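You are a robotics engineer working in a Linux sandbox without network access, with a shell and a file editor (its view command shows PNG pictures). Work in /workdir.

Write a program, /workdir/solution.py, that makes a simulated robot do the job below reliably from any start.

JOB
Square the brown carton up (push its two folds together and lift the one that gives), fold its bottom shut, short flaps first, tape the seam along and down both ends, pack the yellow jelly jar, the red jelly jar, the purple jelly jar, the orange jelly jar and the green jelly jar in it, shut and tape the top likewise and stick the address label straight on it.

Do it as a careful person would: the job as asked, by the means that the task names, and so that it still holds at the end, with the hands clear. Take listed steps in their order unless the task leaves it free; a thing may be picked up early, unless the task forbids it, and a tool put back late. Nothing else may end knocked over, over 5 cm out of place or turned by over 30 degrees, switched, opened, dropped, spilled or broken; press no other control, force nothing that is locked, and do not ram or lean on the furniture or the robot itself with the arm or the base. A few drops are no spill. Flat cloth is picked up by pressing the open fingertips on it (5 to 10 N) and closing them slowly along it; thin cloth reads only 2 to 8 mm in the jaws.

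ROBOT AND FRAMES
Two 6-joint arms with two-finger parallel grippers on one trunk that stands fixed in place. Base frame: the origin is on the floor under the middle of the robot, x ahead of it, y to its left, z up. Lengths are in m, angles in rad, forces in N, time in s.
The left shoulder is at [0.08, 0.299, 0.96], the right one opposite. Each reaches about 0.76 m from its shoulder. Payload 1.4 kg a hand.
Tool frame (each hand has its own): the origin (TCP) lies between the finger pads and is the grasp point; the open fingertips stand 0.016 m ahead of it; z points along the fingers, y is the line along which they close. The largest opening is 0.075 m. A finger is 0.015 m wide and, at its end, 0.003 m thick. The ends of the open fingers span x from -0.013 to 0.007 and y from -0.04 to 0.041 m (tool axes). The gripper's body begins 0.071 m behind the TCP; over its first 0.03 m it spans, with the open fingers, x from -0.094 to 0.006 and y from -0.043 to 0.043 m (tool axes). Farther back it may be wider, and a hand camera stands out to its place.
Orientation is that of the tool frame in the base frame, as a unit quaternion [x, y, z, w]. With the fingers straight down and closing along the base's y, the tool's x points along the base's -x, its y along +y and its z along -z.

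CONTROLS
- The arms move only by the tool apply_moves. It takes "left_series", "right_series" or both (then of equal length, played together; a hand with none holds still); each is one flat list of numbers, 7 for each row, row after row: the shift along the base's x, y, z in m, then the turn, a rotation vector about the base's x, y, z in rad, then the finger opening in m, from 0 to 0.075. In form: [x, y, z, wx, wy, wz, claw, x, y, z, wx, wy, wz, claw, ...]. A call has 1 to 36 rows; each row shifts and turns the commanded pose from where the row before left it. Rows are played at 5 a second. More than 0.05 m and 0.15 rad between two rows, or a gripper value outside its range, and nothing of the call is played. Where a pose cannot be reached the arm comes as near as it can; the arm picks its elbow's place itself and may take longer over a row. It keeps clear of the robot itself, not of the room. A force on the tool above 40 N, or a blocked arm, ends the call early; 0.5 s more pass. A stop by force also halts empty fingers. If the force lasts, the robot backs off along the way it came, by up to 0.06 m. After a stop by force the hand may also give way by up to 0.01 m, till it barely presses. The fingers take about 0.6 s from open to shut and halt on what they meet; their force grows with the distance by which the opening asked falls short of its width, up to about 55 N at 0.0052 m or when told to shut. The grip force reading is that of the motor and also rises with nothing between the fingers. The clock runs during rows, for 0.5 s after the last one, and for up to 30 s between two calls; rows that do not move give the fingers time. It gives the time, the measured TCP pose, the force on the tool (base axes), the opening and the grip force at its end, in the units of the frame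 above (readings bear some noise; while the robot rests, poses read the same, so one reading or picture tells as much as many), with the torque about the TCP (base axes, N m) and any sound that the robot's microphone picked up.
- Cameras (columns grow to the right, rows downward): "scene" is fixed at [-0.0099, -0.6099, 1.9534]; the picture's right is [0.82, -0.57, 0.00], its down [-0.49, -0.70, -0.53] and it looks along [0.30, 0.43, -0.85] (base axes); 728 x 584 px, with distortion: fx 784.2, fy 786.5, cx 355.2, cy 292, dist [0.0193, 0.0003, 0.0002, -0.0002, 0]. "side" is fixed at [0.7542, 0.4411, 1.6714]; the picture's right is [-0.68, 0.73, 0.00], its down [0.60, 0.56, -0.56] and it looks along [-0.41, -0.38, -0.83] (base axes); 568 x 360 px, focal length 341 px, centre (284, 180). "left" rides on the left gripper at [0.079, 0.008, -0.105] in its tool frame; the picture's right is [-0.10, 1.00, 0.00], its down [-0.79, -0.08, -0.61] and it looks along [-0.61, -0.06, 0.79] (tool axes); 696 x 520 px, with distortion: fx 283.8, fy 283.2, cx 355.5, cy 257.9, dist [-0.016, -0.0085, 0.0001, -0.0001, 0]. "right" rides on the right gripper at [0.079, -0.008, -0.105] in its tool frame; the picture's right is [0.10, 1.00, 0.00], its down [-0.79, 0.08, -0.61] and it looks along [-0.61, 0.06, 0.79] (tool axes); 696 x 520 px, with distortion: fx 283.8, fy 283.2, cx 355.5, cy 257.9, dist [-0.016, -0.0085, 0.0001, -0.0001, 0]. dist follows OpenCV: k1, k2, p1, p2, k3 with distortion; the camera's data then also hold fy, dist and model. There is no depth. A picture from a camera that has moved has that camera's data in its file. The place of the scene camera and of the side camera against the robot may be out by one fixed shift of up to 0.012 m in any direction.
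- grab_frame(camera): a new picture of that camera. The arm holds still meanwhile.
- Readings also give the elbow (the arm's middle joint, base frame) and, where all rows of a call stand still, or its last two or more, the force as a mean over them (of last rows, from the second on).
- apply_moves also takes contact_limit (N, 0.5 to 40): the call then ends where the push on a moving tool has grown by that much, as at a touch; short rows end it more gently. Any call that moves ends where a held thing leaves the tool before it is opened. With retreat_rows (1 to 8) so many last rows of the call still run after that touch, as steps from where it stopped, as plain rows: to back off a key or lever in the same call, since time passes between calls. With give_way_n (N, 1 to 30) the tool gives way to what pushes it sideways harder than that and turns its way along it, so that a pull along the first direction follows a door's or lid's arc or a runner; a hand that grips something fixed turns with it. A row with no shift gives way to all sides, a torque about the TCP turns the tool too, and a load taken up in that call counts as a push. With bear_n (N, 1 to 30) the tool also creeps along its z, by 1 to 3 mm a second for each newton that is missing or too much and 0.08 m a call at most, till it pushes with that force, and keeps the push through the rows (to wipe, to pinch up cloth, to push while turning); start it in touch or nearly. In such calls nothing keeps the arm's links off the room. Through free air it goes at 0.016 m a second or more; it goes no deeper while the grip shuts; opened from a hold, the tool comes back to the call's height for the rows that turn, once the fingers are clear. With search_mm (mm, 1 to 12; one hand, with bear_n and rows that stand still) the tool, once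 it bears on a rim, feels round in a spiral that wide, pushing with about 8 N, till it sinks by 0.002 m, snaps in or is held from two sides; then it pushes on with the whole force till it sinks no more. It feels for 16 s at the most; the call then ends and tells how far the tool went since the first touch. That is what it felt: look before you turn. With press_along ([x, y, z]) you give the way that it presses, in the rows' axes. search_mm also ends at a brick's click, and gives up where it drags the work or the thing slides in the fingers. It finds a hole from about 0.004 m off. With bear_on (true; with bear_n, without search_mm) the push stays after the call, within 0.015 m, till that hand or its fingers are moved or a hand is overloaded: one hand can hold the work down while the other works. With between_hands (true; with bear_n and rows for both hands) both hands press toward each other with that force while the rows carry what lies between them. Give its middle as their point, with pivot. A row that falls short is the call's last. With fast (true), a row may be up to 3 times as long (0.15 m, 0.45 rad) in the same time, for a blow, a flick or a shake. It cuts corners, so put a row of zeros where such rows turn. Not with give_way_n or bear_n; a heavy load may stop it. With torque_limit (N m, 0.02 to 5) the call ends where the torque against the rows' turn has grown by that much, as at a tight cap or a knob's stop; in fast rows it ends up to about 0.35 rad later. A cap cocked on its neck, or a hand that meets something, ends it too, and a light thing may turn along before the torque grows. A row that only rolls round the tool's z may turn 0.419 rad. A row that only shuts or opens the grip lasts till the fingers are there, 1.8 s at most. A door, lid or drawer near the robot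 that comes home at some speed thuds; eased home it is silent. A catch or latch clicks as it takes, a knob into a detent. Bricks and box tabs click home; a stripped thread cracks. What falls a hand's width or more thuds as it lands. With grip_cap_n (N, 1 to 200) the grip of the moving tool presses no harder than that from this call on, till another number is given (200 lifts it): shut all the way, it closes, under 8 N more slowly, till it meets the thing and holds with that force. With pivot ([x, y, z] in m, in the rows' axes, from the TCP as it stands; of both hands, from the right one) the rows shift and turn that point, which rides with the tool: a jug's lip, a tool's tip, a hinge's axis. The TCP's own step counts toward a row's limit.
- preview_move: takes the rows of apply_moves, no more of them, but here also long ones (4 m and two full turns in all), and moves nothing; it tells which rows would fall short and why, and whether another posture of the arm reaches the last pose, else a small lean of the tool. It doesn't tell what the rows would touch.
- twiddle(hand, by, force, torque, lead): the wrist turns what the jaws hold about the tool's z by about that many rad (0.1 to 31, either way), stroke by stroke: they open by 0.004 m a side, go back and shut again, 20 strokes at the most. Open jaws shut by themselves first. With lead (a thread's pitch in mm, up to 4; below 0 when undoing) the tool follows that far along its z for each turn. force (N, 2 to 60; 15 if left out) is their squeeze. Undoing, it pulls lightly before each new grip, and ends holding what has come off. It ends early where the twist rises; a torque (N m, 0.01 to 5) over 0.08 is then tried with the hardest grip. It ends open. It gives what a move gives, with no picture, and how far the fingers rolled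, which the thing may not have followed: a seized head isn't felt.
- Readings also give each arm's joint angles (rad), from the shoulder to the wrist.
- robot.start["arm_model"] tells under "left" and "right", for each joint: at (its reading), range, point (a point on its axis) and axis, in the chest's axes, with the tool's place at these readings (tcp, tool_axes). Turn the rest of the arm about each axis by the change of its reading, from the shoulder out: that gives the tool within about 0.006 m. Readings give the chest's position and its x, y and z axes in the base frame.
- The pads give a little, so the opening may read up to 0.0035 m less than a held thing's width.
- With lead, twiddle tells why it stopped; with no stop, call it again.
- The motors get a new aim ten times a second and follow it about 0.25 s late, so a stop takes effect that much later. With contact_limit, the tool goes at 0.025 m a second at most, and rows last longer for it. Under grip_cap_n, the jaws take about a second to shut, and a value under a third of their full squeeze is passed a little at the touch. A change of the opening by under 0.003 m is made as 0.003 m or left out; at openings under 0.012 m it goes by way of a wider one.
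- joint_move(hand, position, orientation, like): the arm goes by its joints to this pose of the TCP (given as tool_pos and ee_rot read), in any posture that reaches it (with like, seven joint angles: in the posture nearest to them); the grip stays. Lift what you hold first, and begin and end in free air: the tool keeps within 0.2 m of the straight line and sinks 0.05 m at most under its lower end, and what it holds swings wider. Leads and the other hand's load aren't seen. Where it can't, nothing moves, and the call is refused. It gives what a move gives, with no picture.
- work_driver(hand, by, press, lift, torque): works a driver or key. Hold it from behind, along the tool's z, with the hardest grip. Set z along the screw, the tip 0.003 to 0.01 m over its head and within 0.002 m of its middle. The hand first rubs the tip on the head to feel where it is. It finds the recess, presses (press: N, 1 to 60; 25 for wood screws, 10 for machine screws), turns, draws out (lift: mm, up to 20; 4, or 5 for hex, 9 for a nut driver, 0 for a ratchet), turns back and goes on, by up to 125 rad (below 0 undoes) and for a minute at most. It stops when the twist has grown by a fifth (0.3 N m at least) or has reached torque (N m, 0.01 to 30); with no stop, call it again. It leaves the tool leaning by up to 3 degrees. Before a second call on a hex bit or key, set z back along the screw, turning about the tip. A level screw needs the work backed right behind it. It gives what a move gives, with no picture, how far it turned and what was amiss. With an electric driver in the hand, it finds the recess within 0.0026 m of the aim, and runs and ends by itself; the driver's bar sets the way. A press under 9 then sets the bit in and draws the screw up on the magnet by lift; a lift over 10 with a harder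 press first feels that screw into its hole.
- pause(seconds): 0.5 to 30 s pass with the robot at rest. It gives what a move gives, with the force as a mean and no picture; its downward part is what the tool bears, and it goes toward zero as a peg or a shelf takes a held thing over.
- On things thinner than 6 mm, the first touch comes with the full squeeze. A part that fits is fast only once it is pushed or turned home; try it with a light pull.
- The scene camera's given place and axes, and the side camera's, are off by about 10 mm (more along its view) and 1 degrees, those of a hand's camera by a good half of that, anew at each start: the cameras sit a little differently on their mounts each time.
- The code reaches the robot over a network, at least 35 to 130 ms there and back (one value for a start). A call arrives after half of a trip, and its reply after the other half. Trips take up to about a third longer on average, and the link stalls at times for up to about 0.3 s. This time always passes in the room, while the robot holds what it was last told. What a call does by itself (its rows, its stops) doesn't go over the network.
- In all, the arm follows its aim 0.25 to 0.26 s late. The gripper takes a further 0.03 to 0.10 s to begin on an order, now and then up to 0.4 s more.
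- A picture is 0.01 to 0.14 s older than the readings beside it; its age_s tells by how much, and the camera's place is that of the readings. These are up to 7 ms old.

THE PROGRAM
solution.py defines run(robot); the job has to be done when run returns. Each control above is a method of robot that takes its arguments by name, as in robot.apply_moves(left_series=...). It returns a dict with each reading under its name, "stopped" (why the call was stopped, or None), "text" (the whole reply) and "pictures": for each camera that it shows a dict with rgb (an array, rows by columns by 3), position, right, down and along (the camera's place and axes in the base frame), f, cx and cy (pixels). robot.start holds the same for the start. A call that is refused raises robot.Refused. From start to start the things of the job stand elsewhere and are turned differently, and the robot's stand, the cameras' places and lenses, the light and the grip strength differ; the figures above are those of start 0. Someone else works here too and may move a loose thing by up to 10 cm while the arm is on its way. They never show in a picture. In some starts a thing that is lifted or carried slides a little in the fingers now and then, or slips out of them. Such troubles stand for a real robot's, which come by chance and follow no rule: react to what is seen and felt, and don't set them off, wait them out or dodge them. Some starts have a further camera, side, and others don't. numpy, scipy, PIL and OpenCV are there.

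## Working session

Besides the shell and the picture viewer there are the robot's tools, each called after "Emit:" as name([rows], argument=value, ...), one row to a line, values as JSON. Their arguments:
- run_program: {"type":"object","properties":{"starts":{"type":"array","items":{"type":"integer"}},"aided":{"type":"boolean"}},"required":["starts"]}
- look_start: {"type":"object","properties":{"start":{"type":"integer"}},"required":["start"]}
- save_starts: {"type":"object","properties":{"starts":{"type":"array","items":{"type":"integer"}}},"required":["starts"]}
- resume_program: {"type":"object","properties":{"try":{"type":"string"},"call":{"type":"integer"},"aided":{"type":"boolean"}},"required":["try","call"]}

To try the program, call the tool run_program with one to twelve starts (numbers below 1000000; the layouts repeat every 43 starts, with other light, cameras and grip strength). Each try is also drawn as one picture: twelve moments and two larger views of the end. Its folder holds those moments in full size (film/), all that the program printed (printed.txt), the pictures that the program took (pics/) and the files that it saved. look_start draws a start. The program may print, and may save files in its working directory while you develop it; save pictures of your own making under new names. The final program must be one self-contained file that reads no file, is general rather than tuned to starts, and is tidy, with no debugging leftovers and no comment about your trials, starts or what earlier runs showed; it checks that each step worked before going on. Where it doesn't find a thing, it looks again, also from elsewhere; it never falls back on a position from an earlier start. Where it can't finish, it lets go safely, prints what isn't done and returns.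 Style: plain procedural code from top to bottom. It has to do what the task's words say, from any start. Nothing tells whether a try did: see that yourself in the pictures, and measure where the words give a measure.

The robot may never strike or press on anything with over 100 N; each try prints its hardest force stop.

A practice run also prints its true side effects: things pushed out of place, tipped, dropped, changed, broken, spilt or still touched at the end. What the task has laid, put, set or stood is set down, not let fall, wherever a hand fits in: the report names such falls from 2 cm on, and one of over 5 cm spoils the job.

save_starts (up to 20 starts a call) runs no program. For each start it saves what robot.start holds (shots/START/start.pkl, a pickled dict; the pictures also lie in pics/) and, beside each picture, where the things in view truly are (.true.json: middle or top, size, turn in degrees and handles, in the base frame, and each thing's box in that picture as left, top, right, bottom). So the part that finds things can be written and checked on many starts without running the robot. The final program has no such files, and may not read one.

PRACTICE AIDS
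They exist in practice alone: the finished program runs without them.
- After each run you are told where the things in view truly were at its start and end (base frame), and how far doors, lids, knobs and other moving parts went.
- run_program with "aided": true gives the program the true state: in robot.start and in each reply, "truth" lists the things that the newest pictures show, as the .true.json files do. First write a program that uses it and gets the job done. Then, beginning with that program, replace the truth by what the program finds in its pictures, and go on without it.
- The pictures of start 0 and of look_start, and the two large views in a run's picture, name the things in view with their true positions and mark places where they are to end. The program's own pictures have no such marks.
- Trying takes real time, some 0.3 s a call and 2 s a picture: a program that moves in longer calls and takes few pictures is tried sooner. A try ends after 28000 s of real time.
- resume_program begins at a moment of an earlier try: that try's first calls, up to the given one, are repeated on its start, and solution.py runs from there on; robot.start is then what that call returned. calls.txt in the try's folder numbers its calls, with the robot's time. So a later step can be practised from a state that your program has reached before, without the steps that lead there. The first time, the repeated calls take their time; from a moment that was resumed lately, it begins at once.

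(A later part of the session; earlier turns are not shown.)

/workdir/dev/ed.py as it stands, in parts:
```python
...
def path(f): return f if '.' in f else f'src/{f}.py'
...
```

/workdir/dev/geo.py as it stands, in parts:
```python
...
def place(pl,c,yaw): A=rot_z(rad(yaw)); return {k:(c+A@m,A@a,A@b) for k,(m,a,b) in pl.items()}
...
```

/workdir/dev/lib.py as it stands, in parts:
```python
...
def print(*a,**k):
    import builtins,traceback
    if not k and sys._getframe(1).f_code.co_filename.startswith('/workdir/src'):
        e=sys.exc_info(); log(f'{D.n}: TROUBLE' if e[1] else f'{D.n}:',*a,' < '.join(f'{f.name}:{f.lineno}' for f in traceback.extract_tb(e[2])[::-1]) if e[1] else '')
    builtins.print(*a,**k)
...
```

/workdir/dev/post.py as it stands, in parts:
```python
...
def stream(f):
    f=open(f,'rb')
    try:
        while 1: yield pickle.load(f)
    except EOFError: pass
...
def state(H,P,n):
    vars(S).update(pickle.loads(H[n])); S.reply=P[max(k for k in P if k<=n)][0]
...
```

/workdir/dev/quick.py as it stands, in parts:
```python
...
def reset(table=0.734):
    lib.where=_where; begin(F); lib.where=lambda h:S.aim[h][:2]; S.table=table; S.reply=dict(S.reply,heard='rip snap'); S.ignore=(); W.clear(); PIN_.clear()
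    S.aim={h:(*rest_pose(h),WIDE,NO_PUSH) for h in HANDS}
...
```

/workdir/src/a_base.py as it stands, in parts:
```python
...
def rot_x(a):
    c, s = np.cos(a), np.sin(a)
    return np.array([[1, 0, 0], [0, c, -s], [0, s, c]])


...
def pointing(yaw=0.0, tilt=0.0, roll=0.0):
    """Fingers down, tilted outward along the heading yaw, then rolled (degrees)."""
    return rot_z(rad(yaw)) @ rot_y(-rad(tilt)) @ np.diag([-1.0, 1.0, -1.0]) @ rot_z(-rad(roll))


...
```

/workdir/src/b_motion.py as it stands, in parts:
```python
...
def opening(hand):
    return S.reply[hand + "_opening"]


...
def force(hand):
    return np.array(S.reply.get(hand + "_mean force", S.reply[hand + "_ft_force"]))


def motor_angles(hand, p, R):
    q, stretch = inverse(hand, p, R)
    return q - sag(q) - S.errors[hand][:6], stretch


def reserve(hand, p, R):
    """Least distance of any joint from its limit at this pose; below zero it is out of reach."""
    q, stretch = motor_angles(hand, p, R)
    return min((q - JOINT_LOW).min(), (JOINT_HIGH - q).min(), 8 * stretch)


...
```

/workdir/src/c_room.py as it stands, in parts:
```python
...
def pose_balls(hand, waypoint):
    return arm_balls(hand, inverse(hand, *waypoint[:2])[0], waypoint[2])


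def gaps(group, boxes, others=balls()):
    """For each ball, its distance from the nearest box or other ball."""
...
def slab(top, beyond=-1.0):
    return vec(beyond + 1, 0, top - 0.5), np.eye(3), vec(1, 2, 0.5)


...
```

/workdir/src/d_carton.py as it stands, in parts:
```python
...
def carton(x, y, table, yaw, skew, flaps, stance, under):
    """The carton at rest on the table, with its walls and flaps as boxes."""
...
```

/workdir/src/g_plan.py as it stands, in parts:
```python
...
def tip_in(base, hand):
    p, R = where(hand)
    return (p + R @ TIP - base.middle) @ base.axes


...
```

```bash
cd /workdir && for s in 0 1 5 3 38; do echo "== $s"; awk '/STEP 9/{f=1} f' runs/125_start$s/log.txt | sed -n '10,19p' | sed -E 's/ (fb|lb|rb|bb)90//g; s/shut and tape: //; s/ < shut_and_tape.*//' | cut -c1-150; done
```

```text
== 0
569: fold 0 [-15.6 -29.3 3. ] lt94 rt93 rw88
573: slid [ -0.5 -29.5 1.1] [71.4 3.4 2. ] err[2 0 3] y0.5 s-3 t90 lt96 rt92 rw88
585: see 0.54 (0.423,0.021) t0 y-119 s89 [101 100 0 1] | err[2 1 3] y-1.5 s-3 t90 lt100 rt101 rw88
597: TROUBLE a flap did not fold fold:54 < fold_near_flap:199 < bend_long_flaps:208 < fold_shut:81
609: see 0.73 (0.423,0.029) t-0 y-119 s91 [90 83 1 23] | err[-1 -2 2] y-0.3 s-1 t90 ft24 lt87 rt79 rw88
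618: TROUBLE a flap did not fold fold:54 < shut_far_flap:217 < fold_shut:84
630: see 0.69 (0.413,0.035) t-0 y-126 s91 [89 84 -1 29] | err[1 0 2] y0.6 s-1 t90 ft30 lt88 rt81 rw88
630: draw
644: see 0.69 (0.416,0.027) t-0 y-118 s91 [89 82 1 27] | err[0 -1 2] y0.4 s-1 t90 ft28 lt88 rt80 rw88
656: fold 3 [70.3 19.3 5. ] bt-8 ft90 lt90 rt90 rw88
== 1
695: fold 0 [-16.7 -30.4 3.1] lt96 rt92 rw88
701: slid [ 0.6 -30.7 -1.4] [75.5 6.4 3.8] err[0 3 2] y-0.9 s0 t90 lt99 rt91 rw88
713: see 0.54 (0.424,0.018) t0 y-119 s92 [103 102 -1 2] | err[-1 2 2] y-1.3 s-0 t90 lt102 rt102
725: TROUBLE a flap did not fold fold:54 < fold_near_flap:199 < bend_long_flaps:208 < fold_shut:81
737: see 0.71 (0.426,0.022) t-0 y-124 s91 [90 82 1 23] | err[0 0 2] y0.4 s-1 t90 ft24 lt87 rt79 rw88
737: draw
750: see 0.67 (0.420,0.025) t0 y-119 s92 [91 80 1 22] | err[0 -1 2] y0.1 s-0 t90 ft24 lt87 rt79 rw88
759: TROUBLE a flap did not fold fold:54 < shut_far_flap:217 < fold_shut:84
771: see 0.68 (0.401,0.038) t-0 y-132 s91 [90 75 1 28] | err[-1 1 2] y0.0 s-1 t90 ft29 lt88 rt81 rw88
771: draw
== 5
601: fold 0 [-18.4 -29.8 1.3] lt95 rt91 rw89
607: slid [ 0.8 -29.3 -1.2] [76.1 2. 3. ] err[-1 2 1] y1.1 s-0 t90 lt97 rt91 rw89
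616: see 0.55 (0.426,0.023) t0 y-119 s91 [102 101 0 3] | err[-2 3 2] y-0.4 s-0 t90 lt100 rt101 rw88
629: TROUBLE a flap did not fold fold:54 < fold_near_flap:199 < bend_long_flaps:208 < fold_shut:81
641: see 0.70 (0.425,0.027) t0 y-121 s91 [88 85 1 24] | err[0 -2 1] y0.5 s-1 t90 ft26 lt86 rt80 rw88
651: fold 3 [73.2 17.5 4.2] bt-8 ft90 lt90 rt90 rw88
660: TROUBLE a flap did not fold fold:54 < fold_near_flap:199 < fold_shut:87
672: see 0.69 (0.452,0.012) t-0 y-124 s90 [89 86 6 38] | err[-2 -2 1] y0.5 s-2 t90 ft40 lt88 rt84 rw88
672: draw
688: see 0.61 (0.425,0.020) t-0 y-120 s90 [89 85 3 39] | err[-1 -2 1] y0.3 s-2 t90 ft40 rt84 rw88
== 3
624: fold 0 [-16.1 -27.8 2. ] lt95 rt98 rw88
630: slid [ -2.4 -29.1 0.6] [74.9 3.3 0.1] err[1 1 2] y0.5 s-1 t90 lt96 rt97 rw88
642: see 0.62 (0.423,0.023) t0 y-118 s91 [98 51 -1 0] | err[2 1 2] y0.1 s-1 t90 lt99 rt100 rw88
642: TROUBLE a short flap sprang up straddle_short_flaps:183 < fold_short_flaps:73 < fold_shut:80
652: see 0.65 (0.423,0.025) t-0 y-118 s91 [100 61 0 -1] | err[0 0 2] y0.0 s-1 t90 lt57 rt60 rw88
662: see 0.42 (0.422,0.023) t0 y-117 s91 [100 61 0 -1] | err[2 0 2] y0.8 s-1 t90 lt67 rt60
665: see 0.42 (0.422,0.023) t0 y-117 s91 [100 61 0 -1] | err[2 0 2] y1.0 s-1 t90 lt67 rt60
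670: fold 0 [-46.5 45.2 -0.6] lt88 rt60
676: see 0.54 (0.423,0.024) t0 y-118 s91 [56 59 1 -1] | err[1 0 2] y0.5 s-1 t90 lt57 rt60 rw88
688: see 0.54 (0.423,0.025) t-0 y-118 s92 [57 60 -5 1] | err[0 0 2] y0.5 s0 t90 bt-7 lt57 rt60 rw88
== 38
700: fold 0 [-19.4 -27.7 5.7] lt92 rt94 rw89
705: slid [ -1.6 -29.3 3.9] [75.5 6.8 4.5] err[1 -1 4] y-0.2 s-1 t90 lt94 rt93 rw89
713: see 0.56 (0.423,0.023) t0 y-118 s91 [97 98 0 -3] | err[2 -1 4] y-0.0 s-1 t90 lt96 rt97 rw89
728: TROUBLE a flap did not fold fold:54 < fold_near_flap:199 < bend_long_flaps:208 < fold_shut:81
740: see 0.68 (0.444,0.011) t-0 y-125 s91 [113 84 2 26] | err[1 -1 4] y-0.6 s-0 t90 ft27 lt87 rt81 rw88
740: draw
753: see 0.62 (0.422,0.020) t-0 y-119 s91 [113 82 4 25] | err[0 -2 4] y-0.6 s-0 t90 ft27 lt87 rt81 rw88
764: fold 3 [71.3 15.3 5.3] bt-4 ft90 lt90 rt90 rw88
773: TROUBLE a flap did not fold fold:54 < fold_near_flap:199 < fold_shut:87
785: see 0.66 (0.455,-0.006) t-0 y-123 s92 [90 56 2 35] | err[2 1 4] y-0.4 s1 t90 ft35 lt87 rt83 rw88
```

```bash
cd /workdir && python3 dev/post.py 125_start0 585 597 | sed -E 's/ (fb|lb|rb|bb)90//g'; echo; grep -n "fold 2" runs/125_start0/log.txt | head -3;  python3 dev/post.py 125_start0 608 618 | sed -E 's/ (fb|lb|rb|bb)90//g'
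```

```text
586 travel L[1 -31 -11] e[0 -2 -6] r0 F[0 0 3] o75 R[120 77 71] e[2 1 0] r1 F[2 -1 -1] o40 | err[2 1 3] y-1.5 s-3 t90 lt100 rt101 rw88
587 pinch_flap R[79 77 43] e[2 0 0] r0 F[4 -2 0] o40 | err[2 1 3] y-1.5 s-3 t90 lt100 rt101 rw88
588 close R[77 77 44] e[1 1 0] r0 F[1 -1 1] o3 | err[2 1 3] y-1.5 s-3 t90 lt100 rt101 rw88
589 turn_far_fla R[78 62 40] e[0 0 -1] r1 F[-1 1 2] o3 | err[2 1 3] y-1.5 s-3 t90 ft19 lt100 rt101 rw88
590 turn_far_fla L[1 -31 -11] e[1 -2 -6] r0 F[1 1 4] o75 R[79 50 34] e[1 0 -2] r1 F[-1 1 -1] o3 | err[2 1 3] y-1.5 s-3 t90 ft37 lt100 rt101 rw88
591 turn_far_fla R[79 40 24] e[1 0 -3] r1 F[4 1 4] o3 | err[2 1 3] y-1.5 s-3 t90 ft56 lt100 rt101 rw88
592 ease L[1 -30 -4] e[0 -1 1] r0 F[0 0 2] o75 | err[2 1 3] y-1.5 s-3 t90 ft56 lt94 rt96 rw88
593 bend_long_fl L[0 -67 96] e[0 1 -4] r0 F[1 3 0] o75 | err[3 1 3] y-0.5 s-3 t90 ft56 lt89 rt86 rw88
594 travel L[3 -104 61] e[3 0 1] r1 F[0 -3 -1] o0 | err[4 1 3] y-0.5 s-3 t90 ft56 lt89 rt86 rw88
595 fold L[3 -83 55] e[3 -6 -5] r2 F[1 -2 -1] o0 | err[3 1 3] y-0.5 s-3 t90 ft56 lt89 rt86 rw88
596 fold L[3 -81 40] e[3 -25 -17] r6 F[-1 -12 3] o0 R[79 41 24] e[2 1 -2] r1 F[0 6 4] o3 | err[3 -1 3] y-0.5 s-3 t90 ft56 lt89 rt86 rw88
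597 fold L[0 -71 30] e[0 -35 -16] r8 F[-1 -15 9] o0 R[81 45 25] e[4 5 -2] r2 F[-2 5 2] o3 | err[1 -11 3] y2.5 s-3 t90 ft56 lt89 rt86 rw88

32:186: fold 2 [ 2.1 -16.4 4.4] bb44 fb90 ft-3 lb90 rb90 rw89
36:214: fold 2 [-64.3 -4.5 5.3] bb90 fb90 lb90 rb90 rw88
147:766: fold 2 [ 2.2 -23.6 4.7] bb90 bt89 ft41 lt90 rb90 rt109 rw88
610 travel L[-49 -86 99] e[0 0 -1] r1 F[-1 -3 -1] o40 R[335 26 149] e[1 2 -2] r1 F[-1 0 -1] o75 | err[-1 -2 2] y-0.3 s-1 t90 ft24 lt87 rt79
611 pinch_flap L[-46 -78 52] e[3 1 2] r1 F[-1 1 1] o40 | err[-1 -2 2] y-0.3 s-1 t90 ft24 lt87 rt79
612 settle L[-47 -79 50] e[2 0 0] r0 F[1 -1 1] o40 | err[-1 -2 2] y-0.3 s-1 t90 ft24 lt87 rt79
613 close L[-48 -79 49] e[2 0 -1] r0 F[0 -1 1] o3 | err[0 -2 2] y0.7 s-1 t90 bt-8 ft24 lt87 rt79
614 travel R[75 83 65] e[5 3 0] r1 F[2 -1 0] o0 | err[0 -2 2] y0.7 s-1 t90 bt-8 ft24 lt87 rt79 rw88
615 fold R[70 57 53] e[0 3 -2] r0 F[-2 2 0] o0 | err[0 -2 2] y0.7 s-1 t90 bt-8 ft24 lt87 rt79 rw88
616 fold L[-49 -80 49] e[0 -1 -1] r0 F[0 -1 2] o3 R[70 55 51] e[0 14 3] r2 F[1 2 1] o0 | err[0 -2 2] y0.7 s-1 t90 bt-8 ft25 lt87 rt79 rw88
617 fold R[67 56 43] e[-3 27 7] r5 F[1 5 6] o0 | err[0 -2 2] y0.7 s-1 t90 bt-8 ft27 lt88 rt80 rw88
618 fold R[64 59 31] e[-6 38 9] r8 F[-2 7 7] o0 | err[0 -2 2] y0.7 s-1 t90 bt-8 ft30 lt88 rt81 rw88
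```

```bash
cd /workdir && python3 dev/post.py 125_start0 174 186 | sed -E 's/ (fb|lb|rb|bb)90/ &!/g' | sed -E 's/err\[[^|]* t[0-9]+//' | cut -c1-150; python3 - <<'E'
import sys; sys.path.insert(0,'/workdir/dev')
from post import *
for s in (0,1,3,5,8,12,21,29,35,38,60):
    r=f'/workdir/runs/125_start{s}'; P={x[0]:x[2:] for x in stream(r+'/replies.pkl')}
    out=[]
    ks=sorted(P)
    for i,n in enumerate(ks):
        if P[n][1].startswith('bend_long'):
            o=[]
            for m in ks[i+1:i+5]:
                S.reply=P[m][0]; d={''.join(w[0] for w in t['name'].split()[2:4]):t['now'] for t in S.reply.get('truth',[]) if 'now' in t}
                e='b' if n<400 else 't'
                if m==ks[i+1]: o.append(' '.join(f"{k}{d.get(k,0):.1f}" for k in ('f'+e,'l'+e,'r'+e,'rw')))
                elif m!=ks[i+2]: o.append(f"b{d.get('b'+e,-99):.0f} F{force(LEFT) .round()[:2].dot(force(LEFT)[:2])**.5:.0f}")
            out.append(f'{n}: '+', '.join(o))
    print(s,' | '.join(out))
E
```

```text
174 travel L[0 -107 59] e[0 -1 0] r1 F[1 2 1] o0 R[76 37 26] e[0 1 -1] r0 F[1 1 1] o3 |  bb56 lb86 rb89 rw88
175 fold L[1 -82 58] e[1 -3 -2] r1 F[-1 -2 -1] o0 |  bb56 lb86 rb89 rw88
176 fold L[0 -60 55] e[0 -2 -2] r1 F[0 -10 0] o0 R[75 36 26] e[-1 0 0] r1 F[-1 7 1] o3 |  bb57 fb21 lb86 rb89 rw88
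177 fold L[1 -41 44] e[1 -4 -2] r1 F[-1 -9 3] o0 R[75 36 25] e[-1 -1 -1] r1 F[-2 5 2] o3 |  bb57 fb44 lb88 rb88 rw89
178 turn_far_fla R[72 40 34] e[-2 -3 0] r2 F[1 4 0] o3 |  bb45 fb44 lb88 rb88 rw89
179 fold L[1 -27 24] e[1 -5 -4] r1 F[1 -3 5] o0 R[72 40 35] e[-2 -3 0] r2 F[0 5 0] o3 |  bb45 fb69 lb89 rb88 rw89
180 fold L[2 -23 4] e[2 -8 -1] r2 F[-1 -3 9] o0 R[73 41 34] e[-2 -2 0] r1 F[2 0 0] o3 |  bb44  fb90!  lb90!  rb90! rw89
181 fold L[4 -24 4] e[4 -9 -1] r2 F[1 -1 13] o0 |  bb44  fb90!  lb90!  rb90! rw89
182 settle L[3 -22 5] e[3 -7 0] r2 F[0 -4 14] o0 |  bb44  fb90!  lb90!  rb90! rw89
183 settle L[3 -21 4] e[3 -6 -1] r1 F[0 -6 15] o0 |  bb44  fb90!  lb90!  rb90! rw89
184 settle L[3 -19 4] e[3 -4 -1] r1 F[0 -5 16] o0 R[74 43 34] e[0 0 0] r1 F[0 1 0] o3 |  bb44  fb90!  lb90!  rb90! rw89
185 settle L[3 -18 4] e[3 -3 -1] r1 F[-1 -6 16] o0 |  bb44  fb90! ft-2  lb90!  rb90! rw89
186 settle L[2 -16 4] e[2 -1 -1] r1 F[0 -5 15] o0 |  bb44  fb90! ft-3  lb90!  rb90! rw89
0 173: fb-1.5 lb85.9 rb88.8 rw87.7, b57 F10, b57 F9 | 593: ft55.9 lt88.7 rt86.2 rw88.0, b-2 F12, b-2 F15
1 239: fb-1.5 lb86.0 rb88.8 rw87.7, b58 F11, b58 F6 | 721: ft54.6 lt88.6 rt86.0 rw88.1, b-8 F19, b-6 F15
3 228: fb-1.1 lb85.9 rb88.8 rw87.6, b57 F10, b57 F7
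5 185: fb-1.3 lb86.0 rb88.8 rw87.6, b58 F8, b58 F6 | 625: ft55.1 lt88.3 rt86.4 rw88.5, b-10 F15, b-2 F11
8 187: fb-1.5 lb86.4 rb88.5 rw88.3, b58 F9, b58 F4 | 648: ft54.5 lt88.3 rt86.3 rw88.5, b-8 F15, b-7 F17
12 281: fb-1.5 lb85.9 rb88.9 rw87.4, b58 F8, b58 F4 | 701: ft54.8 lt88.8 rt85.7 rw87.6, b-11 F16, b-10 F21
21 236: fb-0.9 lb86.9 rb88.1 rw88.9, b58 F6, b58 F6 | 723: ft55.7 lt88.5 rt86.3 rw88.3, b-12 F19, b-12 F24
29 212: fb-0.5 lb85.7 rb88.7 rw87.7, b55 F8, b56 F11
35 288: fb-1.5 lb86.0 rb88.8 rw87.7, b58 F9, b58 F8 | 811: ft55.6 lt88.8 rt85.9 rw87.7, b-11 F18, b-11 F25
38 301: fb-1.5 lb87.3 rb87.4 rw89.9, b57 F8, b57 F13 | 722: ft55.1 lt88.3 rt86.4 rw88.5, b-10 F13, b-7 F13
60 161: fb-1.5 lb87.1 rb87.5 rw89.7, b57 F10, b57 F6
```

```bash
cd /workdir && python3 - <<'E'
import sys; sys.path.insert(0,'/workdir/dev')
from post import *
for s,a,b in ((21,722,727),(1,720,725),(0,173,177)):
    r=f'/workdir/runs/125_start{s}'; H=dict(stream(r+'/hist.pkl')); P={x[0]:x[2:] for x in stream(r+'/replies.pkl')}
    for n in range(a,b+1):
        if n not in P: continue
        state(H,P,n); B=S.box
        d={''.join(w[0] for w in t['name'].split()[2:4]):t['now'] for t in S.reply.get('truth',[]) if 'now' in t}
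        print(s,n,P[n][1],(tip_in(B,LEFT)*1e3).round(),'F',(force(LEFT)@B.axes).round(),'T',(np.array(S.reply['left_torque'])@B.axes).round(2),'o',round(opening(LEFT)*1e3,1),S.reply['left_gripper_force'],{k:round(v) for k,v in d.items() if k[1]==('t' if n>400 else 'b')},np.degrees(S.joints[LEFT]).round(),[k for k in S.reply if 'lean' in k or 'touch' in k])
E
ls runs/125_start21/film runs/125_start0/film | head -30 | tr '\n' ' '
```

```text
21 722 ease [  3. -29.  -2.] F [-0. -3.  2.] T [ 0.07 -0.    0.03] o 74.5 0.0 {'rt': 94, 'bt': -13, 'ft': 56, 'lt': 94} [-42.  26. 103.  27.   8. -16.] []
21 723 bend_long_fl [ -3. -70.  96.] F [-1.  0. -2.] T [ 0.08 -0.05 -0.02] o 74.8 0.0 {'rt': 86, 'bt': -13, 'ft': 56, 'lt': 88} [-43.  12.  98.  46.   8. -16.] []
21 724 travel [  -0. -108.   63.] F [0. 2. 2.] T [-0.05  0.05  0.02] o 0.0 44.8 {'rt': 86, 'bt': -13, 'ft': 56, 'lt': 88} [-35.  -9. 138.  15.  -2. -84.] []
21 725 fold [  0. -94.  55.] F [-1. -6.  1.] T [ 0.15 -0.    0.13] o 0.0 44.9 {'bt': -13, 'rt': 86, 'ft': 56, 'lt': 88} [-34.  -3. 134.  17.  -3. -84.] []
21 726 fold [ -3. -81.  50.] F [ -0. -20.   6.] T [0.32 0.15 0.42] o 0.0 44.9 {'bt': -12, 'rt': 86, 'ft': 56, 'lt': 88} [-33.   1. 129.  19.  -3. -83.] []
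21 727 fold [ -3. -67.  49.] F [ -5. -23.  20.] T [0.08 0.47 0.23] o 0.0 45.0 {'bt': -12, 'rt': 86, 'ft': 55, 'lt': 88} [-33.   5. 125.  20.  -3. -82.] []
1 720 ease [ -0. -32.  -3.] F [-0.  2.  2.] T [-0.08 -0.04  0.  ] o 74.7 0.1 {'bt': -2, 'rt': 97, 'lt': 96, 'ft': 48} [-40.  26. 102.  23.   5.  -8.] []
1 721 bend_long_fl [ -2. -68.  95.] F [ 0.  1. -1.] T [ 0.01 -0.02 -0.05] o 74.7 0.1 {'rt': 86, 'bt': -9, 'ft': 54, 'lt': 89} [-41.  12.  98.  41.   5.  -8.] []
1 722 travel [   3. -106.   59.] F [ 1. -0.  0.] T [ 0.    0.   -0.07] o 0.0 39.9 {'bt': -9, 'rt': 86, 'ft': 55, 'lt': 89} [-30.  -6. 136.  12.  -9. -76.] []
1 723 fold [  2. -92.  53.] F [-1. -4. -0.] T [-0.07 -0.02 -0.01] o 0.0 39.7 {'bt': -9, 'rt': 86, 'ft': 55, 'lt': 89} [-30.  -1. 131.  14.  -9. -76.] []
1 724 fold [ -3. -82.  44.] F [ -2. -19.   6.] T [0.1  0.21 0.31] o 0.0 39.6 {'bt': -8, 'rt': 86, 'ft': 55, 'lt': 89} [-30.   4. 127.  16.  -7. -76.] []
1 725 fold [ -7. -69.  28.] F [ -2. -15.   6.] T [0.33 0.25 0.48] o 0.0 39.7 {'bt': -6, 'rt': 86, 'ft': 55, 'lt': 89} [-30.   9. 123.  16.  -6. -76.] []
0 173 bend_long_fl [ -1. -68.  97.] F [-1. -0. -2.] T [ 0.   -0.04  0.02] o 75.0 0.0 {'rb': 89, 'fb': -2, 'bb': 56, 'lb': 86} [-40.  11.  83.  59.   6. -10.] []
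0 174 travel [   0. -107.   59.] F [1. 2. 1.] T [-0.08  0.06 -0.01] o 0.0 38.9 {'rb': 89, 'fb': -2, 'bb': 56, 'lb': 86} [-30. -13. 124.  33.  -6. -77.] []
0 175 fold [  1. -82.  58.] F [-1. -2. -1.] T [-0.02  0.01 -0.01] o 0.0 39.1 {'fb': -2, 'rb': 89, 'bb': 56, 'lb': 86} [-30.  -8. 119.  32.  -7. -77.] []
0 176 fold [ -0. -60.  55.] F [ -0. -10.  -0.] T [-0.01  0.06  0.03] o 0.0 38.8 {'fb': 21, 'rb': 89, 'bb': 57, 'lb': 86} [-29.  -3. 116.  30.  -6. -77.] []
0 177 fold [  1. -41.  44.] F [-1. -9.  3.] T [ 0.06 -0.01 -0.04] o 0.0 39.1 {'fb': 44, 'rb': 88, 'bb': 57, 'lb': 88} [-29.   2. 113.  28.  -7. -77.] []
runs/125_start0/film: 00_0s.png 01_94s.png 02_210s.png 03_343s.png 04_575s.png 05_672s.png 06_832s.png 07_992s.png 08_1130s.png 09_1221s.png 10_1389s.png 11_1486s.png  runs/125_start21/film: 00_0s.png 01_118s.png 02_245s.png 03_502s.png 04_688s.png 05_825s.png 06_919s.png 07_1024s.png 08_1122s.png 09_1302s.png 10_1391s.png 11_1478s.png 
```

```bash
cd /workdir && cat > dev/fl.py <<'E'
"fl.py RUN from to: true flap angles per call, when they change"
import sys; sys.path.insert(0,'/workdir/dev')
from post import *
r=f'/workdir/runs/{sys.argv[1]}'; P={x[0]:x[2:] for x in stream(r+'/replies.pkl')}; last={}; out=[]
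for n in range(int(sys.argv[2]),int(sys.argv[3])+1):
    if n not in P: continue
    d={''.join(w[0] for w in t['name'].split()[2:4]):t['now'] for t in P[n][0].get('truth',[]) if 'now' in t}
    ch={k:v for k,v in d.items() if k[1] in sys.argv[4] and k not in('bw',) and abs(v-last.get(k,999))>(0.3 if k[1]=='w' else 1.5)}; last.update(ch)
    if ch: out.append(f"{n}{P[n][1][:6]} "+' '.join(f'{k}{v:.{int(k[1]=="w")}f}' for k,v in ch.items()))
print('; '.join(out))
E
python3 dev/fl.py 125_start21 660 745 tw; echo;  python3 dev/fl.py 125_start8 585 760 tw; echo; python3 dev/fl.py 125_start0 100 330 w
```

```text
660travel ft2 bt-0 rt1 lt51 rw88.4; 661pinch_ lw88.4; 663close bt-10; 673fold rt27; 674fold rt54; 675fold rt83; 676fold rt110; 677unfold rt56; 679fold rt58; 680fold rt74; 681fold rt89; 682fold rt102; 685settle rt100; 686settle rt97; 689let_go bt-2; 697fold rt95 lt58; 698fold rt93 lt70; 699fold lt83; 700fold lt94; 701stradd lt96; 707stradd rt100 lt100; 719turn_f ft20; 720turn_f ft39; 721turn_f bt-13 ft56; 722ease rt94 lt94; 723bend_l rt86 lt88; 728turn_f bt5 rt85 ft44; 729fold bt2; 734back_o ft37; 735back_o rt81 ft29

585let_go bt-5 ft-1 lt53 rt1 lw88.6 rw88.6; 591fold rt5; 592fold rt32; 593fold rt57; 594fold rt84; 595fold rt110; 596unfold rt57; 598fold rt62; 599fold rt77; 600fold rt92; 601fold rt106; 604settle rt100; 605settle rt98; 609let_go bt-1; 617fold rt96 lt59; 618fold lt70; 619fold lt82; 620fold lt93; 624settle lt96; 627stradd rt99 lt99; 628settle rt101; 631settle lt101; 644turn_f ft18; 645turn_f ft36; 646turn_f bt-9 ft54; 647ease rt94 lt93; 648bend_l rt86 lt88; 652fold bt-7; 653turn_f bt3 rt85 ft42; 657back_o bt1; 658ease ft40; 659back_o ft35; 660back_o ft26 rt81 lt86; 688close bt-6; 692fold ft29; 693fold rt87 ft58 lt88; 694fold ft71; 695fold rt90 ft90; 700let_go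 bt-1; 705fold rt109 bt16 ft81; 706fold bt23; 707fold bt8; 709back_o ft77; 711ease rt88 ft68; 713back_o rt86 ft51; 721pinch_ bt12; 726close bt8; 727draw_i ft53; 734let_go ft51; 741pinch_ bt11; 746close bt8

104travel lw52.3 rw52.3; 105square lw68.1 rw68.1; 107fold lw81.2 rw81.2; 108fold lw84.4 rw84.4; 109fold lw86.5 rw86.5; 110fold lw87.4; 111unfold lw85.1 rw85.1; 121close lw85.4 rw85.4; 123let_go lw80.1 rw80.1; 131fold rw90.6 lw90.6; 132fold rw89.0 lw89.0; 133fold rw86.3 lw86.3; 134fold rw87.4 lw87.4; 135unfold rw84.9 lw84.9; 137fold rw85.3 lw85.3; 138fold rw86.3 lw86.3; 139fold rw87.2 lw87.2; 171turn_f rw87.7 lw87.7; 176fold rw88.2 lw88.2; 177fold rw88.7 lw88.7; 194travel lw88.3 rw88.3
```

```bash
cd /workdir && cat > dev/t.py <<'E'
from quick import *
reset()
def test(place,under,u,r,R,angles=((0,0),(28,0),(56,0),(56,22),(56,45),(42,45),(42,70),(42,90))):
    res=[];gp=[];tb=[]
    for far,near in angles:
        S.box=b=carton(*place[:2],S.table,place[2],90,[90,90,near,far],STANDING,under)
        bent=rot_x(rad(far)); w=at(*vec(u,HALF_WIDTH+CARD/2,0)+bent@(r*EZ+R@TIP),bent@R,0.003)
        g=pose_balls(RIGHT,w); res.append(reserve(RIGHT,*w[:2])); gp.append(gaps(g,[b.boxes[7]]).min()); tb.append(min(gaps(g,[slab(S.table)]).min(),gaps(g,ROBOT_BOXES).min()))
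    return min(res),np.round(np.array(gp)*1e3).astype(int),round(min(tb)*1e3)
for under,tilts in ((0,(70,)),(90,(57,63,70,76))):
  for u in (0.088,0.096):
    for t in tilts:
        for hd in (180,):
            o=[test(p,under,u,0.052,pointing(hd,t)) for p in WORKING_PLACES]
            print(under,u,t,hd,np.round([x[0] for x in o],2),o[0][1],min(x[2] for x in o))
S.box=b=carton(0.42,0.025,S.table,-118,90,[90,90,0,0],STANDING,90)
for t in (70,):
    for far in (0,28,56):
        bent=rot_x(rad(far)); R=pointing(180,t); w=at(*vec(0.088,HALF_WIDTH+CARD/2,0)+bent@(0.052*EZ+R@TIP),bent@R,0.003); print(far,why(RIGHT,[w]),np.degrees(motor_angles(RIGHT,*w[:2])[0]).round())
print(np.degrees(JOINT_LOW).round(),np.degrees(JOINT_HIGH).round())
E
cd dev && python3 t.py
```

```text
0 0.088 70 180 [0.35 0.3  0.27 0.25] [108  51  -2 -11  -7   3  13  29] 98
0 0.096 70 180 [0.32 0.28 0.25 0.23] [110  53   3 -11  -7   8  18  32] 97
90 0.088 57 180 [0.33 0.3  0.27 0.25] [107  51  -7 -13 -14  -4  11  31] 68
90 0.088 63 180 [0.19 0.15 0.13 0.11] [107  51  -6 -14  -9  -2  12  30] 59
90 0.088 70 180 [ 0.03 -0.01 -0.03 -0.04] [108  51  -2 -11  -7   3  13  29] 49
90 0.088 76 180 [-0.1  -0.14 -0.16 -0.16] [109  53   6  -9  -6   7  15  28] 42
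90 0.096 57 180 [0.31 0.28 0.25 0.22] [109  51  -7 -13 -10   0  14  33] 67
90 0.096 63 180 [0.17 0.13 0.11 0.09] [109  51  -5 -12  -7   4  16  32] 58
90 0.096 70 180 [ 0.   -0.03 -0.05 -0.06] [110  53   3 -11  -7   8  18  32] 48
90 0.096 76 180 [-0.13 -0.17 -0.18 -0.18] [111  55  12  -5  -6  11  19  32] 40
0 r0.71j2 [ 15.  17. 135. -35.  43. -20.]
28 r0.46j2 [ 25.  15. 148. -55.  26. -38.]
56 r0.03j3 [ 35.  30. 157. -87.  10. -60.]
[-143.  -88.    2.  -88.  -88. -118.] [143. 118. 175.  88.  88. 118.]
```

```bash
cd /workdir && F='s/ (fb|lb|rb|bb)90//g; s/shut and tape: //; s/ < (shut_and_tape|persist).*//; s/ t-?0 / /; s/ t90//; s/ rw8[789]//'; awk -F: '$1+0>=771' runs/125_start1/log.txt | sed -E "$F" | cut -c1-140 | head -12; echo; for s in 0 8 12 38; do echo == $s; awk '/STEP 9/{f=1} f' runs/125_start$s/log.txt | awk '/fold 2 \[ *-[56]/{g=1} g' | sed -E "$F" | grep -v " roll " | cut -c1-150 | head -16; done
```

```text
771: see 0.68 (0.401,0.038) y-132 s91 [90 75 1 28] | err[-1 1 2] y0.0 s-1 ft29 lt88 rt81
771: draw
783: see 0.64 (0.417,0.025) y-119 s92 [92 78 2 26] | err[-1 -1 2] y-0.1 s-0 ft27 lt88 rt80
794: fold 3 [72.8 16.4 4.8] bt-7 ft90 lt90 rt90
802: TROUBLE a flap did not fold fold:54 < fold_near_flap:199 < fold_shut:87
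814: see 0.66 (0.444,0.005) y-121 s91 [90 86 0 87] | err[-1 -1 2] y-0.5 s-1 bt2 ft36 lt88 rt83
814: draw
825: see 0.60 (0.481,0.029) y-119 s91 [92 85 7 96] | err[-2 -2 2] y0.1 s-1 bt2 ft37 lt88 rt83
840: see 0.59 (0.536,0.035) y-127 s92 [91 81 4 99] | err[-1 -1 2] y-0.1 s-0 bt3 ft41 rt84
855: see 0.63 (0.590,0.035) y-133 s91 [ 91 84 4 101] | err[0 -2 2] y0.1 s-1 bt3 ft41 lt88 rt84
855: TROUBLE a flap was missed pinch_flap:100 < hold_far_flap:112 < draw_into_place:123 < fold_shut:78
865: see 0.65 (0.591,0.034) y-132 s90 [ 91 88 1 101] | err[0 -1 2] y0.9 s-2 bt3 lt88 rt84

== 0
782: fold 2 [-61.5 -2. 3.9] bt90 ft40 lt90 rt109
788: see 0.46 (0.428,0.019) y-119 s91 [90 86 89 96] | err[-1 0 3] y1.0 s-1 bt90 ft42 lt90 rt90
792: tape gun 0.82 0.69
792: thing tape gun h[2 -1 1]r[2 -1 1]
802: see 0.56 (0.428,0.017) y-120 s91 [90 86 89 96] | err[1 0 2] y0.6 s-1 bt90 ft42 lt90 rt90
835: TROUBLE the tape did not stick tape_end_wall:106 < begin_strip:116 < tape_right_half:178
844: down [-3.2 -0.9 -2.4] [-0.1 -0.3 -3.1] h[2 2 1]r[4 -1 3]
FAIL Trouble('a step failed again and again') persist:50 < job:125 < run:5 < run:132
end 847 1486
== 8
792: fold 2 [-64. -3.1 5.4] bt88 ft41 lt90 rt109
798: see 0.53 (0.445,0.032) y-122 s91 [89 85 91 95] | err[1 0 2] y1.3 s-1 bt90 ft42 lt90 rt90
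802: tape gun 0.89 0.67
802: thing tape gun h[0 -1 1]r[-1 -2 1]
814: see 0.60 (0.444,0.032) y-122 s91 [89 85 91 95] | err[1 -1 2] y1.2 s-1 bt90 ft42 lt90 rt90
852: TROUBLE the tape did not stick tape_end_wall:106 < begin_strip:116 < tape_right_half:178
863: down [-1.8 0.1 -5.5] [-0.1 0.9 -1.5] h[-1 0 3]r[-1 -1 -8]
870: see 0.71 (0.445,0.033) y-122 s91 [90 89 58 42] | err[0 -1 2] y0.9 s-0 bt53 ft43 lt88 rt88
870: draw
882: see 0.64 (0.422,0.022) y-119 s91 [88 88 53 40] | err[0 -2 2] y0.4 s-1 bt53 ft42 rt88
889: fold 3 [70.5 18.4 5.7] bt53 ft90 rt90
894: see 0.57 (0.423,0.021) y-120 s91 [88 88 54 93] | err[1 -1 2] y0.3 s-1 bt53 ft90 lt90 rt90
900: fold 2 [-61.9 -2. 3.7] bt90 ft90 lt90 rt90
906: see 0.61 (0.423,0.021) y-119 s91 [88 88 91 89] | err[0 -1 2] y1.3 s-1 bt90 ft85 lt90 rt90
910: tape gun 0.88 0.67
910: thing tape gun h[0 2 1]r[-1 -1 1]
== 12
958: fold 2 [-65.3 -3.5 3.2] bt90 ft90 lt90 rt90
964: see 0.59 (0.436,0.045) y-119 s92 [82 88 92 87] | err[0 -1 2] y0.3 s-0 bt90 ft85 lt90 rt90
968: tape gun 0.82 0.64
968: thing tape gun h[0 0 1]r[2 -2 1]
978: see 0.56 (0.435,0.045) y-119 s92 [82 88 92 87] | err[0 -2 2] y0.2 s-0 bt90 ft85 lt90 rt90
1016: see 0.58 (0.436,0.044) y-119 s92 [82 88 92 87] | err[1 -1 2] y0.2 s-0 bt90 ft89 lt90 rt90
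1061: TROUBLE the tape did not stick tape_end_wall:106 < begin_strip:116 < tape_left_half:192
1082: down [-8.1 0.1 -6.8] [-0.6 -0.1 2.3] h[-3 -1 -3]r[-4 -3 12]
FAIL Trouble('a step failed again and again') persist:50 < job:125 < run:5 < run:132
end 1085 1889
== 38
915: fold 2 [-64.8 -5. 24.7] bt70 ft90 lt90 rt90
#917 [1596] shut_near_fl R[0.411 -0.063 0.891] e[0 0 0] r0 F[-1 -2 0] o0 g40 STOP stopped in row 6 (left hand): the force on the tool passed its limit
917: TROUBLE a move was stopped (stopped in row 6 (left hand): the force on the tool passed its limit at 40 N (the readings are from after the stop); 
930: see 0.65 (0.444,0.025) y-118 s90 [90 61 47 50] | err[3 -1 4] y0.4 s-2 bt44 ft52 lt88 rt88
930: draw
950: see 0.55 (0.437,0.040) y-120 s91 [88 58 48 49] | err[2 -3 3] y-0.1 s-1 bt44 ft51 lt88 rt88
950: draw
966: see 0.57 (0.432,0.048) y-119 s91 [89 55 49 48] | err[1 -3 4] y-0.2 s-1 bt44 ft49 rt88
973: fold 3 [73. 16.7 5.6] bt44 ft90 rt90
978: see 0.44 (0.434,0.049) y-119 s91 [89 55 44 93] | err[0 -2 4] y-0.8 s-1 bt44 ft90 lt90 rt90
984: fold 2 [-64.4 -2.4 5.7] bt90 ft90 lt90 rt90
990: see 0.45 (0.435,0.049) y-119 s91 [89 55 92 90] | err[0 -1 4] y-0.0 s-1 bt90 ft85 lt90 rt90
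994: tape gun 0.86 0.73
994: thing tape gun h[0 -3 2]r[1 -2 2]
1005: see 0.58 (0.435,0.049) y-119 s91 [89 55 92 90] | err[0 0 4] y0.1 s-1 bt90 ft85 lt90 rt90
1045: see 0.44 (0.434,0.046) y-118 s91 [89 55 92 90] | err[3 0 4] y0.7 s-1 bt90 ft90 lt90 rt90
```

View /workdir/runs/125_start8/film.png

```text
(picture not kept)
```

```bash
cd /workdir && cat src/e_see.py; grep -n "^def " src/f_find.py; sed -n '/^def follow_carton/,/^def [a-z_]*(.*/p' src/f_find.py | head -40; cat dev/retrack.py
```

```text
# ---------------------------------------------------------------- seeing

def project(view, points):
    """Pixels of points, and which of them the picture shows beside the arms."""
    local = (points - view["place"]) @ view["axes"]
    xy = local[..., :2] / np.maximum(local[..., 2:], 0.02)
    K, dist = lens(view)
    r2 = np.minimum((xy * xy).sum(-1, keepdims=True), 3)
    pixels = xy * (1 + dist[0] * r2 + dist[1] * r2 * r2) * (K[0, 0], K[1, 1]) + K[:2, 2]
    index = np.clip(pixels + 0.5, 0, np.array(view["free"].shape[::-1]) - 1).astype(int)
    return pixels, view["free"][index[..., 1], index[..., 0]] & (local[..., 2] > 0.03)


def free_pixels(view):
    """Where neither the arms nor the picture's border are in the way."""
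    free = np.zeros(view["rgb"].shape[:2], np.uint8)
    free[4:-4, 4:-4] = 1
    around = np.vstack([np.eye(3), -np.eye(3), CORNERS / np.sqrt(3)])
    outlines = [project(dict(view, free=free), ball[:3] + around * (ball[3] * 1.1 + 0.002))[0] for ball in view["arms"]
                if (ball[:3] - view["place"]) @ view["axes"][:, 2] > ball[3] + 0.02]
    if view["hand"] in HANDS:
        errors = S.errors[view["hand"]]
        tool = dict(view, place=view["mount"][0] + errors[6:9], axes=turn(errors[9:]) @ view["mount"][1], free=free)
        inner, outer = view["claw"] / 2 - 0.003, view["claw"] / 2 + 0.004
        finger = np.array([(0.009, inner, 0.017), (0.009, outer + 0.002, 0.017), (-0.012, inner, 0.017), (-0.09, inner, -0.04),
                           (-0.09, outer + 0.03, -0.04), (0.01, outer + 0.032, -0.038), (0.01, inner, -0.05), (0.01, outer + 0.03, -0.055)])
        palm = np.array([(x, y, z) for x in (-0.094, 0.01) for y in (-0.055, 0.055) for z in (-0.04, -0.085)])
        outlines += [project(tool, part)[0] for part in (finger, finger * (1, -1, 1), palm)]
    for outline in outlines:
        cv2.fillConvexPoly(free, cv2.convexHull(outline.astype(np.int32)), 0)
    return free > 0


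def sample(image, pixels):
    flat = pixels.reshape(-1, pixels.shape[-2], 2).astype(np.float32)
    return cv2.remap(image, flat, None, cv2.INTER_LINEAR).reshape(pixels.shape[:-1] + image.shape[2:])


def grid(low, high, z, step):
    x, y = np.meshgrid(np.arange(low[0], high[0], step), np.arange(low[1], high[1], step), indexing="ij")
    return np.stack([x, y, np.full_like(x, z)], -1)


def consensus(views, points):
    """For each point the median colour over the views that show it; zero where none does."""
    layers, count = np.zeros((len(views), *points.shape), np.float32), 0
    for view, layer in zip(views, layers):
        pixels, shown = project(view, points)
        layer[:] = np.where(shown[..., None], sample(view["smooth"], pixels), np.inf)
        count = count + shown[None, ..., None]
    layers.sort(axis=0)
    middle = np.take_along_axis(layers, np.maximum(count - 1, 0) // 2, 0) + np.take_along_axis(layers, count // 2, 0)
    return np.where(count > 0, middle / 2, 0)[0]


# An outline is a set of points on edges, the edges' directions, and boxes that can hide them.

CORNERS = np.array([(a, b, c) for a in (-1, 1) for b in (-1, 1) for c in (-1, 1)], float)
ALONG_EDGE = np.array([-0.75, -0.45, -0.15, 0.15, 0.45, 0.75])
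EDGE_POINTS = np.array([np.roll([t, a, b], k) for k in range(3) for a in (-1, 1) for b in (-1, 1) for t in ALONG_EDGE])
EDGE_WAYS = np.repeat(np.eye(3), 4 * len(ALONG_EDGE), axis=0)


def box_edges(boxes, sides=2):
    count = 4 * len(ALONG_EDGE) * sides
    return (np.vstack([m + (EDGE_POINTS[:count] * half) @ A.T for m, A, half in boxes]),
            np.vstack([EDGE_WAYS[:count] @ A.T for _, A, _ in boxes]))


def circle(middle, radius, count=24):
    a = np.linspace(0, 2 * np.pi, count, endpoint=False)
    return middle + radius * np.column_stack([np.cos(a), np.sin(a), 0 * a]), np.column_stack([-np.sin(a), np.cos(a), 0 * a])


def drum(middle, radius, half_height):
    """Boxes that fill an upright cylinder."""
    return [(middle, rot_z(a), vec(0.92 * radius, 0.38 * radius, half_height)) for a in np.arange(4) * np.pi / 4]


def outline_at(p, R, edges, boxes):
    return np.vstack([e[0] for e in edges]) @ R.T + p, np.vstack([e[1] for e in edges]) @ R.T, boxes_at(p, R, boxes)


def boxes_at(p, R, boxes):
    return [(p + R @ middle, R @ axes, half) for middle, axes, half in boxes]


def hidden(points, eye, boxes):
    out = np.zeros(len(points), bool)
    for middle, axes, half in boxes:
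        start, way = (points - middle) @ axes, (eye - points) @ axes + 1e-9
        a, b = (0.0003 - half - start) / way, (half - 0.0003 - start) / way
        out |= np.maximum(np.minimum(a, b).max(1), 0) < np.minimum(np.maximum(a, b).min(1), 1)
    return out


def across_edges(view, outline, reach):
    """The outline's visible points: which they are, their pixels, the normals there, and how much edge lies along these."""
    points, ways, boxes = outline
    pixels, shown = project(view, points)
    along = project(view, points + 0.001 * ways)[0] - pixels
    length = np.linalg.norm(along, axis=1, keepdims=True)
    keep = np.flatnonzero(shown & (length[:, 0] > 0.15) & ~hidden(points, view["place"], boxes))
    along = along[keep] / length[keep]
    normal = along[:, ::-1] * (1, -1)
    if not len(keep):
        return keep, pixels[keep], normal, np.zeros((0, 2 * reach + 1))
    line = pixels[keep, None] + np.arange(-reach - 1, reach + 2)[:, None] * normal[:, None]
    colours = np.array([sample(view["smooth"], line + t * along[:, None]) for t in (-4, -2, 0, 2, 4)])
    steps = colours[:, :, 2:] - colours[:, :, :-2]
    strength = np.maximum(np.linalg.norm(steps.mean(0), axis=2) - np.linalg.norm(steps.std(0), axis=2), 0)
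    index = np.clip(line[:, 1:-1], 0, np.array(view["free"].shape[::-1]) - 1).astype(int)
    return keep, pixels[keep], normal, strength * view["free"][index[..., 1], index[..., 0]]


def support(views, outline, tolerance=1.5):
    """Which points lie on an edge in the pictures (0 to 1), summed over the views, and in how many they are visible."""
    found, visible = np.zeros((2, len(outline[0])))
    reach = int(2 * tolerance) + 1
    for view in views:
        keep, _, _, strength = across_edges(view, outline, reach + 1)
        found[keep] += (edge_peaks(strength) * np.exp(-0.5 * (np.arange(-reach, reach + 1) / tolerance) ** 2)).max(1, initial=0)
        visible[keep] += 1
    return found, visible


def edge_peaks(strength):
    inner = strength[:, 1:-1]
    return inner ** 2 / (inner ** 2 + 36) * (inner >= np.maximum(strength[:, :-2], strength[:, 2:]))


def agreement(views, outline, tolerance=1.5):
    found, visible = support(views, outline, tolerance)
    return found.sum() / (visible.sum() + 5)


def fit_edges(views, shape, x, spread, scales=(4, 3, 3, 2, 1.5, 1.2)):
    """Tunes the numbers x, each about as far as its spread, till shape(x) lies on the pictures' edges."""
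    x0, spread = np.array(x, float), np.array(spread, float)
    z = np.zeros(len(x0))
    for scale in scales:
        outline = shape(x0 + z * spread)
        moved = np.array([shape(x0 + (z + 0.01 * d) * spread)[0] for d in np.eye(len(z))])
        reach = int(2.5 * scale) + 1
        offsets, slopes, peaks = np.arange(-reach, reach + 1), [], []
        for view in views:
            keep, pixels, normal, strength = across_edges(view, outline, reach + 1)
            slopes.append(np.einsum("kni,ni->nk", project(view, moved[:, keep])[0] - pixels, normal) / 0.01)
            peaks.append(edge_peaks(strength))
        slopes, peaks, change = np.vstack(slopes), np.vstack(peaks), np.zeros(len(z))
        for _ in range(4):
            weight = peaks * np.exp(-0.5 * ((offsets - (slopes @ change)[:, None]) / scale) ** 2)
            weight /= (weight.sum(1, keepdims=True) + 0.25) * (scale + 2) ** 2
            change = np.linalg.solve(slopes.T @ (slopes * weight.sum(1, keepdims=True)) + np.eye(len(z)), slopes.T @ (weight @ offsets) - z)
        z += change
    return x0 + z * spread, agreement(views, shape(x0 + z * spread))


def best_matches(layers, points, pattern, yaws, count):
    """Slides and turns a pattern (for each top-down layer, rows of x, y and weight); gives x, y, yaw and score of its best places."""
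    step = points[1, 0, 0] - points[0, 0, 0]
    size = int(max(np.hypot(*rows[:, :2].T).max() for rows in pattern) / step) + 2
    best, best_yaw = np.full((2, *points.shape[:2]), -1.0)
    for yaw in yaws:
        score = 0
        for layer, rows in zip(layers, pattern):
            kernel = np.zeros((2 * size + 1, 2 * size + 1), np.float32)
            np.add.at(kernel, tuple(np.round(rows[:, :2] @ rot_z(rad(yaw))[:2, :2].T / step).astype(int).T + size), rows[:, 2])
            score = score + cv2.filter2D(layer.astype(np.float32), -1, kernel, borderType=cv2.BORDER_CONSTANT)
        best_yaw[score > best], best = yaw, np.maximum(best, score)
    peaks = np.dstack([points[..., :2], best_yaw, best])[best == ndimage.maximum_filter(best, 7)]
    return peaks[np.argsort(-peaks[:, 3])[:count]]
12:def colour_map(view, name):
19:def colour_layer(views, points, name):
28:def edge_layer(views, points):
35:def weighted(points, total):
39:def patch(x0, x1, y0, y1):
43:def ring(x, y, inner, outer):
49:def window(near, z):
60:def kind(height, edges, boxes, layer, patterns, yaws, spread, nudges=()):
82:def thing(name, p, R):
87:def thing_outline(name, p, R):
92:def find_thing(views, name, last=None):
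113:def carton_outline(box):
117:def numbers(box):
121:def remade(box, x):
125:def fit_carton(views, box, spread):
130:def find_flat_carton(views, table, table_spread):
144:def place_scene_camera(view):
163:def shrunk(view, by):
169:def follow_carton(views, box, place, yaw, skew, flaps):
def follow_carton(views, box, place, yaw, skew, flaps):
    """The carton that the pictures show near the expected one, given how far each of its measures may be off."""
    spread = vec(place, place, 0.0015 if box.stance == LYING else 0.0002, yaw, skew, *np.broadcast_to(flaps, 4)) + 1e-4
    rough = [shrunk(v, 3) if v["hand"] in HANDS else v for v in views]

    def worth(x, pictures, tolerance):
        return agreement(pictures, carton_outline(remade(box, x)), tolerance) - 0.002 * (((x - numbers(box)) / spread) ** 2).sum()

    def fit(x, pictures, scales):
        return fit_edges(pictures, lambda v: carton_outline(remade(box, v)), x, np.minimum(spread, [0.01, 0.01, 1, 3, 4, 5, 5, 5, 5]), scales)[0]

    def with_best_flaps(x, pictures):
        for k in 5 + np.flatnonzero(spread[5:] > 2):
            trials = [np.r_[x[:k], a, x[k + 1:]] for a in numbers(box)[k] + np.arange(-2.5 * spread[k], 2.5 * spread[k], 3) if -20 < a < 109]
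            x = max([x] + trials, key=lambda t: worth(t, pictures, 1.5))
        return x

    starts = numbers(box) + spread * np.random.default_rng(0).normal(size=(int(20 + 6000 * place), 9)) * vec(1, 1, 0, 1, 1, 0, 0, 0, 0)
    starts = sorted([numbers(box), *starts], key=lambda x: -worth(x, rough, 4))[:8]
    starts = sorted((fit(x, rough, (4, 3, 2, 1.5)) for x in starts), key=lambda x: -worth(x, rough, 1.5))[:3]
    fits = [fit(fit(with_best_flaps(x, rough), rough, (2, 1.5)), views, (3, 2, 1.5, 1.2)) for x in starts]
    x = max(fits, key=lambda t: worth(t, views, 1.5))
    return remade(box, x), agreement(views, carton_outline(remade(box, x)))
"retrack.py RUN call flapspread : repeat a carton fit offline"
import sys; sys.path.insert(0,'/workdir/dev')
from post import *
import lib
def views_of(r,n):
    files,box,spread,b,tr,t2m=pickle.load(open(f'{r}/my/{n:03d}_track.pkl','rb')); V=[]
    for f in files:
        f=r+'/my/'+os.path.basename(f); v=pickle.load(open(f+'.pkl','rb')); v['rgb']=np.array(Image.open(f+'.png')); V.append(v)
    return revive(V),box,spread,b,tr
def draw(V,outs,name='/workdir/v/m.png',scale=0.7):
    ims=[]
    for v in V:
        im=v['rgb'].copy()
        for o,c in zip(outs,((0,255,0),(255,0,255))):
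            k,px,_,_=across_edges(v,o,2)
            for p in px: cv2.circle(im,tuple(int(x) for x in p),2,c,-1)
        ims.append(cv2.resize(im[:520],None,fx=scale,fy=scale))
    Image.fromarray(np.hstack(ims)).save(name)
def load(r,ns):
    V=[]
    for n in ns:
        f=glob.glob(f'{r}/my/{n:03d}_*.png')[0][:-4]; v=pickle.load(open(f+'.pkl','rb')); v['rgb']=np.array(Image.open(f+'.png')); V.append(v)
    return revive(V)
def zoom(v,outs,at,half=60,k=5):
    c=project(v,at)[0].astype(int); l,t=np.maximum(c-half,0); im=cv2.resize(v['rgb'][t:t+2*half,l:l+2*half],None,fx=k,fy=k,interpolation=cv2.INTER_CUBIC)
    for o,col in zip(outs,((0,255,0),(255,0,255),(0,255,255))):
        for p in across_edges(v,o,2)[1]: cv2.circle(im,tuple(int(x) for x in (p-(l,t)+0.5)*k),2,col,-1)
    return im
if __name__=='__main__':
    r,H,P=opened(sys.argv[1]); n=int(sys.argv[2]); state(H,P,n); V,box,spread,b,tr=views_of(r,n); S.reply['truth']=tr
    t=time.time(); b,sc=lib._follow(V,box,*spread[:3],eval(sys.argv[3])); print(round(sc,2),b.flaps.round(),terr(b),tsum(),round(time.time()-t,1))
    for k in range(2): print(k,[round(agreement(V,carton_outline(remade(b,np.where(np.arange(9)==5+k,a,numbers(b))))),3) for a in range(0,111,8)])
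    draw(V,[carton_outline(b)])
```

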